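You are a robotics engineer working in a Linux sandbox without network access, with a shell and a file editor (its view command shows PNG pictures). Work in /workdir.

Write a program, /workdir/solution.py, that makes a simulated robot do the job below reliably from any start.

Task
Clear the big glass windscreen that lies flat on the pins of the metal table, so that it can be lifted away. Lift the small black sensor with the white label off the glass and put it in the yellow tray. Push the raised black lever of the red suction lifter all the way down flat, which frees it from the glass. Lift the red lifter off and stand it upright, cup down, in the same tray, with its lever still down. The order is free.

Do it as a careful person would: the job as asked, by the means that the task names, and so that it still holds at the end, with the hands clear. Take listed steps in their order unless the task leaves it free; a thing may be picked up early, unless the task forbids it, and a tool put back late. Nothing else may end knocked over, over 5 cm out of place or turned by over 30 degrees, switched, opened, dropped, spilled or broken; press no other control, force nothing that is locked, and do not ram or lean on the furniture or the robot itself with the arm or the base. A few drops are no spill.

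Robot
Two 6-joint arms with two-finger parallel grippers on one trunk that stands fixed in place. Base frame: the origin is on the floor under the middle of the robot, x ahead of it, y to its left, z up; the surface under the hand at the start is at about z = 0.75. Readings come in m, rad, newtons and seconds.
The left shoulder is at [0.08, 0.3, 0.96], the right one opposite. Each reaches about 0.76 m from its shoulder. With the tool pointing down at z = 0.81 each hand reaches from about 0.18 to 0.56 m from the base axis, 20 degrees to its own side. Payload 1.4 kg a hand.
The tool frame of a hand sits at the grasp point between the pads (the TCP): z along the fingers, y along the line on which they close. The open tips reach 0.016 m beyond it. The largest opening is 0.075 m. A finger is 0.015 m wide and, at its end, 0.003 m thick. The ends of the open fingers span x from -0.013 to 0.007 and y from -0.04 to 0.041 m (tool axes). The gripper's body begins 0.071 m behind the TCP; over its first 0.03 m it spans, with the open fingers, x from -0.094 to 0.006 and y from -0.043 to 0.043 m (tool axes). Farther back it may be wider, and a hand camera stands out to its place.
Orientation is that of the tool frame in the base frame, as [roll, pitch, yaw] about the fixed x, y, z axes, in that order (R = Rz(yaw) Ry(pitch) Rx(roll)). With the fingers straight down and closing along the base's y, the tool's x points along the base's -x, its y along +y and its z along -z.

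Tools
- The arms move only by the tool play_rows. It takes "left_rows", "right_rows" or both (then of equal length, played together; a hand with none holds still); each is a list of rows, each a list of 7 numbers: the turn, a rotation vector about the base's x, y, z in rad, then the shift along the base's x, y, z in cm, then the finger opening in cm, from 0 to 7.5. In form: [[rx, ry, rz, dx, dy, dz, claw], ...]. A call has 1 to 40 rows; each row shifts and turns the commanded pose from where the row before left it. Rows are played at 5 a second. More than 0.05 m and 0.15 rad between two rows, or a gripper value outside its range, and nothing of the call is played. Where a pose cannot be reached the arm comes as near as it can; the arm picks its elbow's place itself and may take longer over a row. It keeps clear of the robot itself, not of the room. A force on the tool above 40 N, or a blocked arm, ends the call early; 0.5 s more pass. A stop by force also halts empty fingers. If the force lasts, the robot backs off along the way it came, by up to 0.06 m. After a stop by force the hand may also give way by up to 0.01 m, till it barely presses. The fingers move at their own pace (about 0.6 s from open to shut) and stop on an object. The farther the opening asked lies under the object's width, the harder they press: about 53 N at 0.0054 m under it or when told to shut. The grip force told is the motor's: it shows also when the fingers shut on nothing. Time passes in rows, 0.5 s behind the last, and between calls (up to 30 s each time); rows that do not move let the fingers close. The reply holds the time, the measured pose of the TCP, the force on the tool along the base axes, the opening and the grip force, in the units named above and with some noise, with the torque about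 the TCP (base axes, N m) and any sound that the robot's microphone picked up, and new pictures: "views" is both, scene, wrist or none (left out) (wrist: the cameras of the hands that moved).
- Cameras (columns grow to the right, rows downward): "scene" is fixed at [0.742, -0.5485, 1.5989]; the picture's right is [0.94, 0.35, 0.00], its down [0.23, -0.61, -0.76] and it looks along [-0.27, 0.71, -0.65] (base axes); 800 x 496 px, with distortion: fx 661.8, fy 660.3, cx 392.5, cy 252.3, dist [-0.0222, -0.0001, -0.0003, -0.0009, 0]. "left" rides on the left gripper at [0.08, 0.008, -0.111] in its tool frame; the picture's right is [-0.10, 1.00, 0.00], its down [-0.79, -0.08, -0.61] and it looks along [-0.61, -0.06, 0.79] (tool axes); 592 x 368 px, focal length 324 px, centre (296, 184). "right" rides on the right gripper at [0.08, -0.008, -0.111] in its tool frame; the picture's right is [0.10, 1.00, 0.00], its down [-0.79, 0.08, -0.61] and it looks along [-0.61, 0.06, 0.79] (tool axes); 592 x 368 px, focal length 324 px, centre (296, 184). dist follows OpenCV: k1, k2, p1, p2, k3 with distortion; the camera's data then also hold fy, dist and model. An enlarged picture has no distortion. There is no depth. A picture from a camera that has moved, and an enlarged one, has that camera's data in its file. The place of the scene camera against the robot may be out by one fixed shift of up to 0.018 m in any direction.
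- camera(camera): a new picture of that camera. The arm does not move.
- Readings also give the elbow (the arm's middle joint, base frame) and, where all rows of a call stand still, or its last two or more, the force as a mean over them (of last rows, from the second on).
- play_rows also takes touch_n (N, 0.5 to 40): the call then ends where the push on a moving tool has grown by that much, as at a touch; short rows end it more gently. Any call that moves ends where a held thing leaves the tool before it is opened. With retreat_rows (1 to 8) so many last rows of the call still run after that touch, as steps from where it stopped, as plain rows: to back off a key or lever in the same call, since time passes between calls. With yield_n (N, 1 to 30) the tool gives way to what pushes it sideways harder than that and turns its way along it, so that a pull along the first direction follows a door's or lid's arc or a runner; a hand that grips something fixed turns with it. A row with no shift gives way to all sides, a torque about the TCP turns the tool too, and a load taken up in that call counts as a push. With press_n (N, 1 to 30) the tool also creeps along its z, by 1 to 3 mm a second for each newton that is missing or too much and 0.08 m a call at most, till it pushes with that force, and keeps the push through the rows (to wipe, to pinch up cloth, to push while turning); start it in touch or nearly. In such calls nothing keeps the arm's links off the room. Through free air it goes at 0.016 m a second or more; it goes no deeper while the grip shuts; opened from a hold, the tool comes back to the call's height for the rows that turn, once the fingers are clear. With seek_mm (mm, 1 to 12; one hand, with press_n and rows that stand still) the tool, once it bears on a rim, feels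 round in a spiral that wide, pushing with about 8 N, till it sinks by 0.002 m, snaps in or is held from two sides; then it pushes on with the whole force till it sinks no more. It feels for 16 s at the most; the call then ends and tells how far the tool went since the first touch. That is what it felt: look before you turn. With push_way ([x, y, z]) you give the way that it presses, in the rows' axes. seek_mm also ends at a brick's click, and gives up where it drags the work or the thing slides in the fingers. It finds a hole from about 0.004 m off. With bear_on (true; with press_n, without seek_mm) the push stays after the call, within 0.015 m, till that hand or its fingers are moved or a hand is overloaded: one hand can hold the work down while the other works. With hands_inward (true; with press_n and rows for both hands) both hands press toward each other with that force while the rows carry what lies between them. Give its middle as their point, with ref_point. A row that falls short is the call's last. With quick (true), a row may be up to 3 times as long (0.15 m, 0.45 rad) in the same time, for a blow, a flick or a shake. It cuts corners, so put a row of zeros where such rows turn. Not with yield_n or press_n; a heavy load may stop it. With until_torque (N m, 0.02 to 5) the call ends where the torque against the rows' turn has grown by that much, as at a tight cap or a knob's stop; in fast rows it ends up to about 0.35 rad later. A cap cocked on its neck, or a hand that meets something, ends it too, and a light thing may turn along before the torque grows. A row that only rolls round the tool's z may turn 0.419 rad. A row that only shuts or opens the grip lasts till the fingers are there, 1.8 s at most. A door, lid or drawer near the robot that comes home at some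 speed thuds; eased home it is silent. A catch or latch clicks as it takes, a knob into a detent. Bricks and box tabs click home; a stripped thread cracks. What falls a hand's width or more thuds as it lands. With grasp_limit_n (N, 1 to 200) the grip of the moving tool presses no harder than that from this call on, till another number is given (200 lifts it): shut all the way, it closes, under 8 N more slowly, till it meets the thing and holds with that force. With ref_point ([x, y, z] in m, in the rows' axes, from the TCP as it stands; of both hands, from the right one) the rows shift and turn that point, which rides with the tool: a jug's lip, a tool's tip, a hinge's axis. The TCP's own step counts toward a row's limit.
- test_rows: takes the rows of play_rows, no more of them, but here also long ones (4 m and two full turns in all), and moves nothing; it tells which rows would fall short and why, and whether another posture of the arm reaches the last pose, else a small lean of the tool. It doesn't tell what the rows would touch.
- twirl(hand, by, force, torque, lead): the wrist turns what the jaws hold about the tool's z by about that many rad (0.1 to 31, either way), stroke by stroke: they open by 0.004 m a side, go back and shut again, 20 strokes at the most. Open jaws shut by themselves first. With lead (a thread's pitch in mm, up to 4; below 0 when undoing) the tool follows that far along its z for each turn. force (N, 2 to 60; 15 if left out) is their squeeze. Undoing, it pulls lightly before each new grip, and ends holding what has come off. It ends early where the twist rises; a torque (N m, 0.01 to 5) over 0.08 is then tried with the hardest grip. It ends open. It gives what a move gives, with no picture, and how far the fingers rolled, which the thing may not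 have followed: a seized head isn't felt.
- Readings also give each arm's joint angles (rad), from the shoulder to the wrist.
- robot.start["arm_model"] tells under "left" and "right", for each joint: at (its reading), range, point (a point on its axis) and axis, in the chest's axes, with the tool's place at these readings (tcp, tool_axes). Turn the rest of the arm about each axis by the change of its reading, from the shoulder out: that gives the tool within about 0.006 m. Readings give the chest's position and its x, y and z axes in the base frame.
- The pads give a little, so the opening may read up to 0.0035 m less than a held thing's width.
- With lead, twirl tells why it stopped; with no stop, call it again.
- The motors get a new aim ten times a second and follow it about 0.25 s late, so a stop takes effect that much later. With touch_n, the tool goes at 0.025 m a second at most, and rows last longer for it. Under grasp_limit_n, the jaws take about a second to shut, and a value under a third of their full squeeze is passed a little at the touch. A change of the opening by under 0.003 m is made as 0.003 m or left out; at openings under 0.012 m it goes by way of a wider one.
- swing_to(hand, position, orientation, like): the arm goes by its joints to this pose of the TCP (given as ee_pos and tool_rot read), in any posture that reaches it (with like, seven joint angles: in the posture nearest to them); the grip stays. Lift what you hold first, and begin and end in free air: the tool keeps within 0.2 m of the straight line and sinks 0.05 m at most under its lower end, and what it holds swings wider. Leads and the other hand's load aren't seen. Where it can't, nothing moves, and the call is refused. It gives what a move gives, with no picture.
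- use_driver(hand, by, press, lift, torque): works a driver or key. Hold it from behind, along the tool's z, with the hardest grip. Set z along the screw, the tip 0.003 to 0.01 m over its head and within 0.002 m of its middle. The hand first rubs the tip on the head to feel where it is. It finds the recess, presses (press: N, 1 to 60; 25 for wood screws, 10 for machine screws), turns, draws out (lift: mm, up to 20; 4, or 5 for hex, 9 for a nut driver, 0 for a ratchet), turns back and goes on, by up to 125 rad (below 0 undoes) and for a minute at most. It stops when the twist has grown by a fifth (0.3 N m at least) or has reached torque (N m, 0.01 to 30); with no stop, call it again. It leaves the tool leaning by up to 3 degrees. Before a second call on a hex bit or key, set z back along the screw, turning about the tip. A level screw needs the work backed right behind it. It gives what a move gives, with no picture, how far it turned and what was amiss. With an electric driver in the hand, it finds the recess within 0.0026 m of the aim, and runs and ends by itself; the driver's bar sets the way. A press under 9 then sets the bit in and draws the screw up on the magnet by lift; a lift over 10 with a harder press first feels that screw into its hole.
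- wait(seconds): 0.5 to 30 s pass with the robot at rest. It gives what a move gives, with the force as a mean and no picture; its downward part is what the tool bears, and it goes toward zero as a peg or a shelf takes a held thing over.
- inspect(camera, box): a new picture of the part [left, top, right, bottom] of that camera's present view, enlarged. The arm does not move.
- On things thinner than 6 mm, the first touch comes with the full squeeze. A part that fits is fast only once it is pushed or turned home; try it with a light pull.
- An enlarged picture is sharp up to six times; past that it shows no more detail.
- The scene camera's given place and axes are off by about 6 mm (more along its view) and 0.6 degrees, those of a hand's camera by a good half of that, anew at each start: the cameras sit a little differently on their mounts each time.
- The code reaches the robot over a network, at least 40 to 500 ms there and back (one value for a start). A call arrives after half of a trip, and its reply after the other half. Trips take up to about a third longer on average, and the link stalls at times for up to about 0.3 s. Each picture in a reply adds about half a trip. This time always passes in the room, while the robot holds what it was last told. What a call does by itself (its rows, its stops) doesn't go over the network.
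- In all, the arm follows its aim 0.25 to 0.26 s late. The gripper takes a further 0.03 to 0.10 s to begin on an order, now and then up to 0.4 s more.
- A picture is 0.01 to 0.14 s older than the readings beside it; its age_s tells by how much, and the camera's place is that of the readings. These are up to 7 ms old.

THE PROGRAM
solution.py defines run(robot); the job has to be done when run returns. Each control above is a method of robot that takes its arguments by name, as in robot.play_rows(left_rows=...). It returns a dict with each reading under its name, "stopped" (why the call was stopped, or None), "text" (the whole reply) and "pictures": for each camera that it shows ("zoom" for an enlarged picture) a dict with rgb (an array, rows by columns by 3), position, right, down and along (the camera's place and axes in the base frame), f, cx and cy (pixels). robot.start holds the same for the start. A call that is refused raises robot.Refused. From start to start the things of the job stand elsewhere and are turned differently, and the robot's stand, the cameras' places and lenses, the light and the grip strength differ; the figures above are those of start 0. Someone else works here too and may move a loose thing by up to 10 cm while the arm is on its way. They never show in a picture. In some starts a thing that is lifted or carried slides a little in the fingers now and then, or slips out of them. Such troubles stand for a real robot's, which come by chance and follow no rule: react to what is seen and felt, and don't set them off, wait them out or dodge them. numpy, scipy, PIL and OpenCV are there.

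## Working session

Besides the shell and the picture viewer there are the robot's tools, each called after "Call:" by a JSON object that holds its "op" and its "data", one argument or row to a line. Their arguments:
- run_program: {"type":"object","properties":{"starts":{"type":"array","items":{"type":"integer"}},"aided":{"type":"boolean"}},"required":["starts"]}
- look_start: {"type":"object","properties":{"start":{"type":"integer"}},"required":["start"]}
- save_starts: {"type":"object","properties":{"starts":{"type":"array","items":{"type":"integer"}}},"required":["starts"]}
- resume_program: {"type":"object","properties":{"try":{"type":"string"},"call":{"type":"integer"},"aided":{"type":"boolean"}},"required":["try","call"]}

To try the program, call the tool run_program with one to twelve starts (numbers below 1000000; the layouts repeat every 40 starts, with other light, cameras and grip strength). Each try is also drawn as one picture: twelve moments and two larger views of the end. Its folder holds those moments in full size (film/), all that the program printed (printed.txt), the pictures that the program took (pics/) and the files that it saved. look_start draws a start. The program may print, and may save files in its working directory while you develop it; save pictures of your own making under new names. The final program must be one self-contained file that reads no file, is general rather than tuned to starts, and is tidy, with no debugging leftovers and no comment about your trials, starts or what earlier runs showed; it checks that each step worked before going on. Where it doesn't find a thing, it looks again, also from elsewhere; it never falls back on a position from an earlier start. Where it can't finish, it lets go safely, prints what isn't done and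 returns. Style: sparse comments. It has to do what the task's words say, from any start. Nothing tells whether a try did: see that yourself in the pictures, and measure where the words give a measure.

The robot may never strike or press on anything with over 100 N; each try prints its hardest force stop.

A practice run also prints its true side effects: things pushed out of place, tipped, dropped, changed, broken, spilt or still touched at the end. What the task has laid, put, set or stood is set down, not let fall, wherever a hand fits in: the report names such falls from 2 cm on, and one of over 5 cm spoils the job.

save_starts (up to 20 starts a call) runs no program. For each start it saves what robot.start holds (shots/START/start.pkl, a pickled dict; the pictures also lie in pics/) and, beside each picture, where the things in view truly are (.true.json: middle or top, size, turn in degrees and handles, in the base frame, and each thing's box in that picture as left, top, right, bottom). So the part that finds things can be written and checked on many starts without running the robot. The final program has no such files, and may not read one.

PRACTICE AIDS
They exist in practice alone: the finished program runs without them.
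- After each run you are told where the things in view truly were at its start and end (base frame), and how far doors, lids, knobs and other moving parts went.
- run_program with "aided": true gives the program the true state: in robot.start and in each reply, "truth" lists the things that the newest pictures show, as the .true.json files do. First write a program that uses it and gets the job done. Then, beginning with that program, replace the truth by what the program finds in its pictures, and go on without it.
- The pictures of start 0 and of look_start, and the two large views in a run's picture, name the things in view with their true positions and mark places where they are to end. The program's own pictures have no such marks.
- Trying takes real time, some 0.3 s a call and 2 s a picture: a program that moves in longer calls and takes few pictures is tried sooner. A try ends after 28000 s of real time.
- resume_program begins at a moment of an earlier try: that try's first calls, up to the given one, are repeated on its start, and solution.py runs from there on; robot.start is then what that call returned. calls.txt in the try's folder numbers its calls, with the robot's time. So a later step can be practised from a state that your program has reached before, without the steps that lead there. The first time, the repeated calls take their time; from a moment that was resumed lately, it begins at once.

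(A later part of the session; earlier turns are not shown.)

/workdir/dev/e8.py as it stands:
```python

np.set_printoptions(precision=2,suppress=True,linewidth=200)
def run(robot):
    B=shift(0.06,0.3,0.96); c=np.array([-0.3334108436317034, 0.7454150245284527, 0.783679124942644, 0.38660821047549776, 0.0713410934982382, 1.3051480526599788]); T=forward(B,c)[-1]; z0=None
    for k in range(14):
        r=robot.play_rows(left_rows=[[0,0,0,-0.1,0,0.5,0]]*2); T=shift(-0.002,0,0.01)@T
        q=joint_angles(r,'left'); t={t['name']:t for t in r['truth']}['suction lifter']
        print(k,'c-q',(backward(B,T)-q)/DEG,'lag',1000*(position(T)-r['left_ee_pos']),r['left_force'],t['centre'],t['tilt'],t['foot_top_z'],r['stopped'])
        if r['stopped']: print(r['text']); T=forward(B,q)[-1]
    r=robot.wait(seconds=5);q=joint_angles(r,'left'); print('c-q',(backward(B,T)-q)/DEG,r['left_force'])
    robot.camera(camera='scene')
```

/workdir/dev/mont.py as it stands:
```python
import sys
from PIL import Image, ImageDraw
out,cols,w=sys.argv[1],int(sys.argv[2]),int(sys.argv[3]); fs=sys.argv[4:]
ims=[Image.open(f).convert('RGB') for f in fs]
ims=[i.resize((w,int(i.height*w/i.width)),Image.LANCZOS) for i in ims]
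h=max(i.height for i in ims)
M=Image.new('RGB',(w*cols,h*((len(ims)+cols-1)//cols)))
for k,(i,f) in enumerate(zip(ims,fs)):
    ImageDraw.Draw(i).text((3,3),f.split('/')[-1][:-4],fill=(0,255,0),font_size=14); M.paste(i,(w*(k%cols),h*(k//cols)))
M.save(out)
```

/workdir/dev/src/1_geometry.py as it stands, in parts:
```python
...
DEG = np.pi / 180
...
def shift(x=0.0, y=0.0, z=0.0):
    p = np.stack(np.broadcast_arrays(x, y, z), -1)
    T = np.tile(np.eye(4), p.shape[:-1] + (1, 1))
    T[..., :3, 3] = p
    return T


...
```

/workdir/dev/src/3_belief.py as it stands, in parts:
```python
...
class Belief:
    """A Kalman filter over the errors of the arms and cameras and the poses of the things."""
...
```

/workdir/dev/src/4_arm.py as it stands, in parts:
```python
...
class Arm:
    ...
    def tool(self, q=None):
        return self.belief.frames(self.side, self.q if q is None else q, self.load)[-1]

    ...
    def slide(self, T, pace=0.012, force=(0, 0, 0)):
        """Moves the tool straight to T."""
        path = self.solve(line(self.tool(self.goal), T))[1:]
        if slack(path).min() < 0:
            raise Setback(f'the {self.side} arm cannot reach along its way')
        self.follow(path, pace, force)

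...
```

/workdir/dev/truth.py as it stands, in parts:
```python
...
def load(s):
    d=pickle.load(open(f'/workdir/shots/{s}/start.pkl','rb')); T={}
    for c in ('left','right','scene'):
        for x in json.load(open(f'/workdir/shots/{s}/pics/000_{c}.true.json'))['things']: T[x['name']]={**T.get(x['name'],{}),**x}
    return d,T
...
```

Call:
{"op": "resume_program", "data": {
  "try": "010_start0",
  "call": 34,
  "aided": true
}}

```text
start 0: the program ran to its end; ended at 109 s after 16 calls; force stops 4, the hardest at 40 N; side effects: lifter is still touched; picture: runs/011_start0/film.png
truly, at the start (base frame, m): rain sensor middle [0.784, -0.043, 0.98], turned 12.0 degrees; kit tray top [0.369, 0.077, 0.754], turned -63.0 degrees; red lifter lever middle [0.704, 0.106, 1.014], turned to 51.9 degrees (shut 0.0, open 52.0); suction lifter middle [0.72, 0.106, 1.005], turned -90.0 degrees; near stop roller middle [0.594, -0.19, 0.901], turned to 0.0 degrees (shut 0.0, open 360.0); kit tray middle [0.369, 0.077, 0.767], turned -63.0 degrees; far stop roller middle [0.594, -0.56, 0.901], turned to 0.0 degrees (shut 0.0, open 360.0)
truly, at the end (base frame, m): rain sensor middle [0.784, -0.043, 0.98], turned 12.0 degrees; kit tray top [0.369, 0.077, 0.754], turned -63.0 degrees; red lifter lever middle [0.637, 0.118, 1.012], turned to -0.0 degrees (shut 0.0, open 52.0); suction lifter middle [0.666, 0.119, 1.017], turned -89.0 degrees; near stop roller middle [0.594, -0.19, 0.901], turned to 0.0 degrees (shut 0.0, open 360.0); glass feeler middle [0.84, 0.42, 0.88], slid to 0.0108 (shut 0.0, open 0.025); kit tray middle [0.369, 0.077, 0.767], turned -63.0 degrees
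truly, parts that move: red lifter lever turns from 0 (shut) to 52 (open) degrees: 51.9 at the start, -0 to 51.9 on the way, -0 at the end; near stop roller turns from 0 (shut) to 360 (open) degrees: 0 at the start, 0 to 0 on the way, 0 at the end; far stop roller turns from 0 (shut) to 360 (open) degrees: 0 at the start, 0 to 0 on the way, 0 at the end; glass feeler slides from 0 (shut) to 25 (open) mm: 10.8 at the start, 10.8 to 10.8 on the way, 10.8 at the end
, -4.0, 6.4] [0.67, 0.117, 1.016] 14 [0.954, 1.079] stopped in row 2 (left hand): the force on the tool passed its limit at 40 N (the readings are from after the stop); the commanded pose is now the measured one
time_s: 102.4
left_ee_pos: [0.6822, 0.1125, 1.0938]
left_tool_rot: [2.162, 0.265, 1.325]
left_force: [12.3, -4.0, 6.4]
left_ft_torque: [0.06, 0.1, -0.02]
left_gripper_width: 0.0214
left_grasp_force: 52.7
left_joint angles: [0.34, 0.866, 0.0, 0.52, 0.752, 1.504, -1.297]
left_elbow: [0.268, 0.2259, 1.131]
right_ee_pos: [0.443, -0.2983, 1.1436]
right_tool_rot: [-3.122, 0.834, 3.133]
right_force: [0.1, -0.1, 0.3]
right_ft_torque: [-0.03, -0.01, 0.03]
right_gripper_width: 0.0
right_grasp_force: 39.0
right_joint angles: [0.021, -0.038, 0.0, 1.381, 0.965, 1.611, 0.019]
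right_elbow: [0.07, -0.2999, 1.224]
left joints allow a turn about the tool's z of: [0.698, 0.0]
chest position: [-0.0001, 0.0, 0.96]
chest axes: [[1.0, 0.0, 0.0001], [0.0, 1.0, 0.0], [-0.0001, 0.0, 1.0]]
stops so far: 3, the hardest at 40 N
stopped in row 2 (left hand): the force on the tool passed its limit at 40 N (the readings are from after the stop); the commanded pose is now the measured one
13 c-q [-0.07  2.62 -6.61  3.42 -0.06 -0.04] lag [ 0.85 -0.82  7.65] [-3.1, 1.5, -1.1] [0.666, 0.119, 1.017] 14 [0.954, 1.08] stopped in row 2 (left hand): the force on the tool passed its limit at 40 N (the readings are from after the stop); the commanded pose is now the measured one
time_s: 103.7
left_ee_pos: [0.6798, 0.1137, 1.0968]
left_tool_rot: [2.169, 0.263, 1.328]
left_force: [-3.1, 1.5, -1.1]
left_ft_torque: [-0.02, 0.16, -0.04]
left_gripper_width: 0.0214
left_grasp_force: 52.7
left_joint angles: [0.34, 0.873, 0.0, 0.49, 0.785, 1.504, -1.297]
left_elbow: [0.269, 0.226, 1.1301]
right_ee_pos: [0.443, -0.2983, 1.1436]
right_tool_rot: [-3.122, 0.834, 3.133]
right_force: [0.2, 0.2, -0.1]
right_ft_torque: [-0.03, 0.01, 0.03]
right_gripper_width: 0.0
right_grasp_force: 38.8
right_joint angles: [0.021, -0.038, 0.0, 1.381, 0.965, 1.611, 0.019]
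right_elbow: [0.07, -0.2999, 1.224]
left joints allow a turn about the tool's z of: [0.698, 0.0]
chest position: [-0.0001, 0.0, 0.96]
chest axes: [[1.0, 0.0, 0.0002], [0.0, 1.0, 0.0], [-0.0002, 0.0, 1.0]]
stops so far: 4, the hardest at 40 N
stopped in row 2 (left hand): the force on the tool passed its limit at 40 N (the readings are from after the stop); the commanded pose is now the measured one
c-q [ 0.   -0.46  0.4  -0.52  0.    0.  ] [3.2, -0.5, 0.7]
```

```bash
cd /workdir; grep -a "c-q" runs/011_start0/printed.txt | cut -c1-200; python3 dev/mont.py dev/m.png 1 800 $(ls runs/011_start0/pics/*_scene.png | tail -1)
```

```text
0 c-q [-0.1   0.48 -1.53  0.75 -0.09 -0.13] lag [ 1.44 -1.64  3.71] [-10.5, 4.7, -6.0] [0.718, 0.107, 1.006] 6 [0.951, 1.061] None
1 c-q [-0.17 -0.11 -1.3  -0.33 -0.05 -0.16] lag [ 1.34 -2.44 12.61] [-12.5, 5.1, -5.5] [0.715, 0.108, 1.007] 6 [0.951, 1.064] None
2 c-q [-0.24 -0.18 -1.55 -1.39 -0.12 -0.12] lag [ 3.14 -3.44 20.61] [-8.7, 3.2, -7.1] [0.709, 0.11, 1.009] 6 [0.951, 1.066] None
3 c-q [-0.32 -0.36 -1.97 -2.56 -0.19 -0.03] lag [ 4.74 -4.64 29.21] [-10.5, 4.5, -8.0] [0.703, 0.111, 1.01] 7 [0.952, 1.069] None
4 c-q [-0.28 -0.27 -2.44 -2.64 -0.26  0.17] lag [ 5.34 -4.24 31.91] [-11.6, 4.6, -7.4] [0.7, 0.111, 1.017] 8 [0.958, 1.076] None
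5 c-q [-0.35 -0.4  -1.76 -2.74 -0.33  0.15] lag [ 3.84 -4.34 29.61] [-7.8, 3.5, -6.4] [0.7, 0.111, 1.029] 7 [0.971, 1.088] None
6 c-q [-0.2  -0.37 -1.9  -2.69 -0.28  0.18] lag [ 4.24 -3.54 29.51] [-8.7, 4.2, -6.5] [0.697, 0.11, 1.039] 7 [0.98, 1.098] None
7 c-q [-0.22  0.08 -2.62 -2.37 -0.36  0.15] lag [ 4.74 -2.34 29.41] [-10.6, 3.9, -8.6] [0.694, 0.109, 1.049] 8 [0.99, 1.108] None
8 c-q [-0.29 -0.44 -2.4  -2.52 -0.43  0.13] lag [ 2.64 -2.24 33.31] [-13.0, 4.8, -9.5] [0.691, 0.11, 1.054] 8 [0.995, 1.113] None
9 c-q [-0.26  0.09 -0.88 -2.52 -0.5   0.21] lag [ 3.74 -2.94 15.61] [-12.3, 4.8, -9.8] [0.684, 0.112, 1.054] 9 [0.994, 1.114] None
10 c-q [ -0.33   2.63 -13.34   2.25  -0.52   0.19] lag [-1.36 -1.84 62.41] [-1.1, 0.3, -2.3] [0.676, 0.115, 1.016] 13 [0.953, 1.078] stopped in row 2 (left hand): the force on the tool passed its limi
11 c-q [ -0.19   5.99 -16.83   8.95  -0.07  -0.15] lag [-2.13 -0.77 27.27] [8.5, -3.9, 4.4] [0.678, 0.114, 1.016] 12 [0.953, 1.078] stopped in row 2 (left hand): the force on the tool passed its limit
12 c-q [-0.07  2.38 -6.7   1.91 -0.06  0.08] lag [ 4.22 -1.64 17.68] [12.3, -4.0, 6.4] [0.67, 0.117, 1.016] 14 [0.954, 1.079] stopped in row 2 (left hand): the force on the tool passed its limit at 40
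13 c-q [-0.07  2.62 -6.61  3.42 -0.06 -0.04] lag [ 0.85 -0.82  7.65] [-3.1, 1.5, -1.1] [0.666, 0.119, 1.017] 14 [0.954, 1.08] stopped in row 2 (left hand): the force on the tool passed its limit at 40
c-q [ 0.   -0.46  0.4  -0.52  0.    0.  ] [3.2, -0.5, 0.7]
```

View /workdir/dev/m.png

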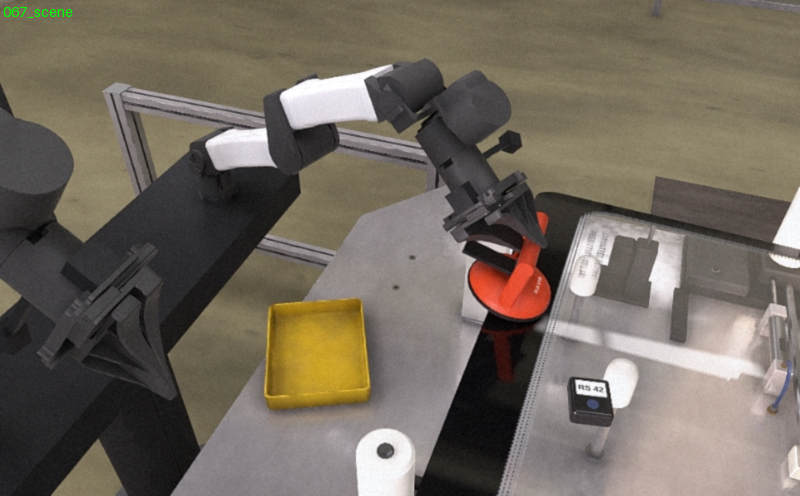

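```bash
cd /workdir; python3 - <<'EOF'
import pickle
L=pickle.load(open('runs/010_start0/log.pkl','rb'))
e=[e for e in L[1:] if e['tag']=='lever'][-1]
open('dev/e8.py','w').write(f'''
np.set_printoptions(precision=2,suppress=True,linewidth=200)
def run(robot):
    class B(Belief):
        pass
    st=dict(robot.start); st['arm_model']={L[0]['arm_model']!r}
    b=Belief(st); b.x[:9]=np.r_[np.array([-0.6,1.3,-2,6.7,-1.1,0.28])*DEG,np.array([24,3.4,-8])/1000]
    L=Arm(robot,'left',b); L.aim=np.array({e['c'].tolist()}); L.goal=np.array({e['goal'].tolist()}); L.way=np.array({e['way'].tolist()}); L.trim=np.array({e['trim'].tolist()}); L.claw=0
    G=L.tool(L.goal); L.load=3.0
    class P:
        def play_rows(s,**k):
            print(np.array(k['left_rows'])); r=robot.play_rows(**k); print(r['text'][:330],r['stopped'],[t for t in r['truth'] if t['name']=='suction lifter']); return r
        def swing_to(s,**k):
            r=robot.swing_to(**k); print(r['text'][:330]); return r
    L.robot=P(); print(robot.start['left_ee_pos'],L.trim)
    try: L.slide(shift(-0.01,0,0.02)@G,0.005)
    except Setback as e: print(e)
'''.replace('array(','np.array(').replace('np.np.','np.'))
EOF
cat dev/src/1_geometry.py dev/src/3_belief.py dev/src/4_arm.py dev/e8.py > solution.py
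```

```text
(no output)
```

Call:
{"op": "resume_program", "data": {
  "try": "010_start0",
  "call": 34,
  "aided": true
}}

```text
start 0: the program ran to its end; ended at 93 s after 2 calls; force stops 0; side effects: lifter is still touched; picture: runs/012_start0/film.png
truly, at the start (base frame, m): rain sensor middle [0.784, -0.043, 0.98], turned 12.0 degrees; kit tray top [0.369, 0.077, 0.754], turned -63.0 degrees; red lifter lever middle [0.704, 0.106, 1.014], turned to 51.9 degrees (shut 0.0, open 52.0); suction lifter middle [0.72, 0.106, 1.005], turned -90.0 degrees; near stop roller middle [0.594, -0.19, 0.901], turned to 0.0 degrees (shut 0.0, open 360.0); kit tray middle [0.369, 0.077, 0.767], turned -63.0 degrees; far stop roller middle [0.594, -0.56, 0.901], turned to 0.0 degrees (shut 0.0, open 360.0)
truly, at the end (base frame, m): rain sensor middle [0.784, -0.043, 0.98], turned 12.0 degrees; kit tray top [0.369, 0.077, 0.754], turned -63.0 degrees; red lifter lever middle [0.681, 0.105, 0.996], turned to -0.0 degrees (shut 0.0, open 52.0); suction lifter middle [0.709, 0.107, 1.007], turned -89.0 degrees; near stop roller middle [0.594, -0.19, 0.901], turned to 0.0 degrees (shut 0.0, open 360.0); glass feeler middle [0.84, 0.42, 0.88], slid to 0.0108 (shut 0.0, open 0.025); kit tray middle [0.369, 0.077, 0.767], turned -63.0 degrees
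truly, parts that move: red lifter lever turns from 0 (shut) to 52 (open) degrees: 51.9 at the start, -0 to 51.9 on the way, -0 at the end; near stop roller turns from 0 (shut) to 360 (open) degrees: 0 at the start, 0 to 0 on the way, 0 at the end; far stop roller turns from 0 (shut) to 360 (open) degrees: 0 at the start, 0 to 0 on the way, 0 at the end; glass feeler slides from 0 (shut) to 25 (open) mm: 10.8 at the start, 10.8 to 10.8 on the way, 10.8 at the end
[0.7072, 0.109, 1.0766] [ 0.  0. -0.  0. -0. -0.]
[[-0.01 -0.06 -0.   -0.01  0.02  2.69  0.  ]
 [-0.01 -0.06 -0.   -0.13  0.06  2.71  0.  ]
 [-0.   -0.    0.   -0.19  0.    0.4   0.  ]
 [-0.   -0.    0.   -0.19  0.    0.4   0.  ]
 [-0.   -0.    0.   -0.19  0.    0.4   0.  ]
 [-0.   -0.    0.   -0.19  0.    0.4   0.  ]
 [-0.   -0.    0.   -0.12  0.    0.24  0.  ]
 [-0.   -0.    0.   -0.05  0.    0.1   0.  ]
 [ 0.   -0.    0.    0.    0.    0.    0.  ]]
time_s: 92.5
left_ee_pos: [0.6976, 0.1092, 1.0787]
left_tool_rot: [1.962, 0.274, 1.269]
left_force: [-3.0, 2.3, -2.4]
left_ft_torque: [-0.03, -0.15, -0.03]
left_gripper_width: 0.0214
left_grasp_force: 53.4
left_joint angles: [0.337, 0.707, 0.0, 1.033, 0.208, 1.501, -1.304]
left_elbow: [0.241, 0.2371, 1.161]
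right_ee_pos: [0.4431 stopped in row 9 (left hand): the arm was blocked; the commanded pose is now the measured one [{'name': 'suction lifter', 'centre': [0.709, 0.107, 1.007], 'size': [0.118, 0.118, 0.097], 'yaw': -89.0, 'tilt': 6, 'foot_top_z': [0.951, 1.063], 'handles': [[0.71, 0.11, 1.044]]}]
time_s: 93.2
left_ee_pos: [0.6977, 0.1093, 1.0777]
left_tool_rot: [1.96, 0.274, 1.271]
left_force: [-3.2, 1.9, -0.1]
left_ft_torque: [-0.03, -0.01, -0.08]
left_gripper_width: 0.0214
left_grasp_force: 53.1
left_joint angles: [0.337, 0.709, 0.0, 1.035, 0.202, 1.501, -1.304]
left_elbow: [0.241, 0.2371, 1.161]
right_ee_pos: [0.4431,
the left arm was stopped: stopped in row 9 (left hand): the arm was blocked; the commanded pose is now the measured one
```

```bash
cd /workdir; ls runs/012_start0/film; cat runs/012_start0/calls.txt | tail -3; cat > dev/e8.py <<'EOF'
np.set_printoptions(precision=2,suppress=True,linewidth=200)
def run(robot):
    rows=[[-0.01,-0.06,0,0,0,2.69,0],[-0.01,-0.06,0,-0.13,0.06,2.71,0]]+[[0,0,0,-0.19,0,0.4,0]]*4
    for part in(rows[:1],rows[1:2],rows[2:],[[0]*7]*3):
        r=robot.play_rows(left_rows=part); t={t['name']:t for t in r['truth']}['suction lifter']
        print(r['time_s'],r['left_ee_pos'],r['left_force'],t['centre'],t['tilt'],t['foot_top_z'],r['stopped'])
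EOF
cat dev/src/1_geometry.py dev/e8.py > solution.py
```

```text
00_88s.png
01_88s.png
02_88s.png
03_93s.png
04_93s.png
05_93s.png
06_93s.png
07_93s.png
08_93s.png
09_93s.png
10_93s.png
11_93s.png
34 89.6 s play_rows
35 92.5 s play_rows
36 93.2 s swing_to
```

Call:
{"op": "resume_program", "data": {
  "try": "010_start0",
  "call": 34,
  "aided": true
}}

```text
start 0: the program ran to its end; ended at 94 s after 4 calls; force stops 0; side effects: lifter is still touched; picture: runs/013_start0/film.png
truly, at the start (base frame, m): rain sensor middle [0.784, -0.043, 0.98], turned 12.0 degrees; kit tray top [0.369, 0.077, 0.754], turned -63.0 degrees; red lifter lever middle [0.704, 0.106, 1.014], turned to 51.9 degrees (shut 0.0, open 52.0); suction lifter middle [0.72, 0.106, 1.005], turned -90.0 degrees; near stop roller middle [0.594, -0.19, 0.901], turned to 0.0 degrees (shut 0.0, open 360.0); kit tray middle [0.369, 0.077, 0.767], turned -63.0 degrees; far stop roller middle [0.594, -0.56, 0.901], turned to 0.0 degrees (shut 0.0, open 360.0)
truly, at the end (base frame, m): rain sensor middle [0.784, -0.043, 0.98], turned 12.0 degrees; kit tray top [0.369, 0.077, 0.754], turned -63.0 degrees; red lifter lever middle [0.687, 0.105, 1.004], turned to -0.0 degrees (shut 0.0, open 52.0); suction lifter middle [0.714, 0.106, 1.015], turned -90.0 degrees; near stop roller middle [0.594, -0.19, 0.901], turned to 0.0 degrees (shut 0.0, open 360.0); glass feeler middle [0.84, 0.42, 0.88], slid to 0.0108 (shut 0.0, open 0.025)
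truly, parts that move: red lifter lever turns from 0 (shut) to 52 (open) degrees: 51.9 at the start, -0 to 51.9 on the way, -0 at the end; near stop roller turns from 0 (shut) to 360 (open) degrees: 0 at the start, 0 to 0 on the way, 0 at the end; far stop roller turns from 0 (shut) to 360 (open) degrees: 0 at the start, 0 to 0 on the way, 0 at the end; glass feeler slides from 0 (shut) to 25 (open) mm: 10.8 at the start, 10.8 to 10.8 on the way, 10.8 at the end
90.3 [0.7073, 0.1086, 1.0789] [2.7, 0.4, -1.9] [0.721, 0.106, 1.005] 6 [0.951, 1.06] None
91.1 [0.7066, 0.1095, 1.0796] [-9.2, 4.0, -6.5] [0.72, 0.106, 1.006] 6 [0.951, 1.06] None
92.5 [0.7011, 0.1088, 1.0903] [8.6, -1.7, -1.3] [0.714, 0.106, 1.015] 6 [0.959, 1.07] None
93.6 [0.7011, 0.1088, 1.0903] [7.2, -1.6, -1.6] [0.714, 0.106, 1.015] 6 [0.96, 1.07] None
```

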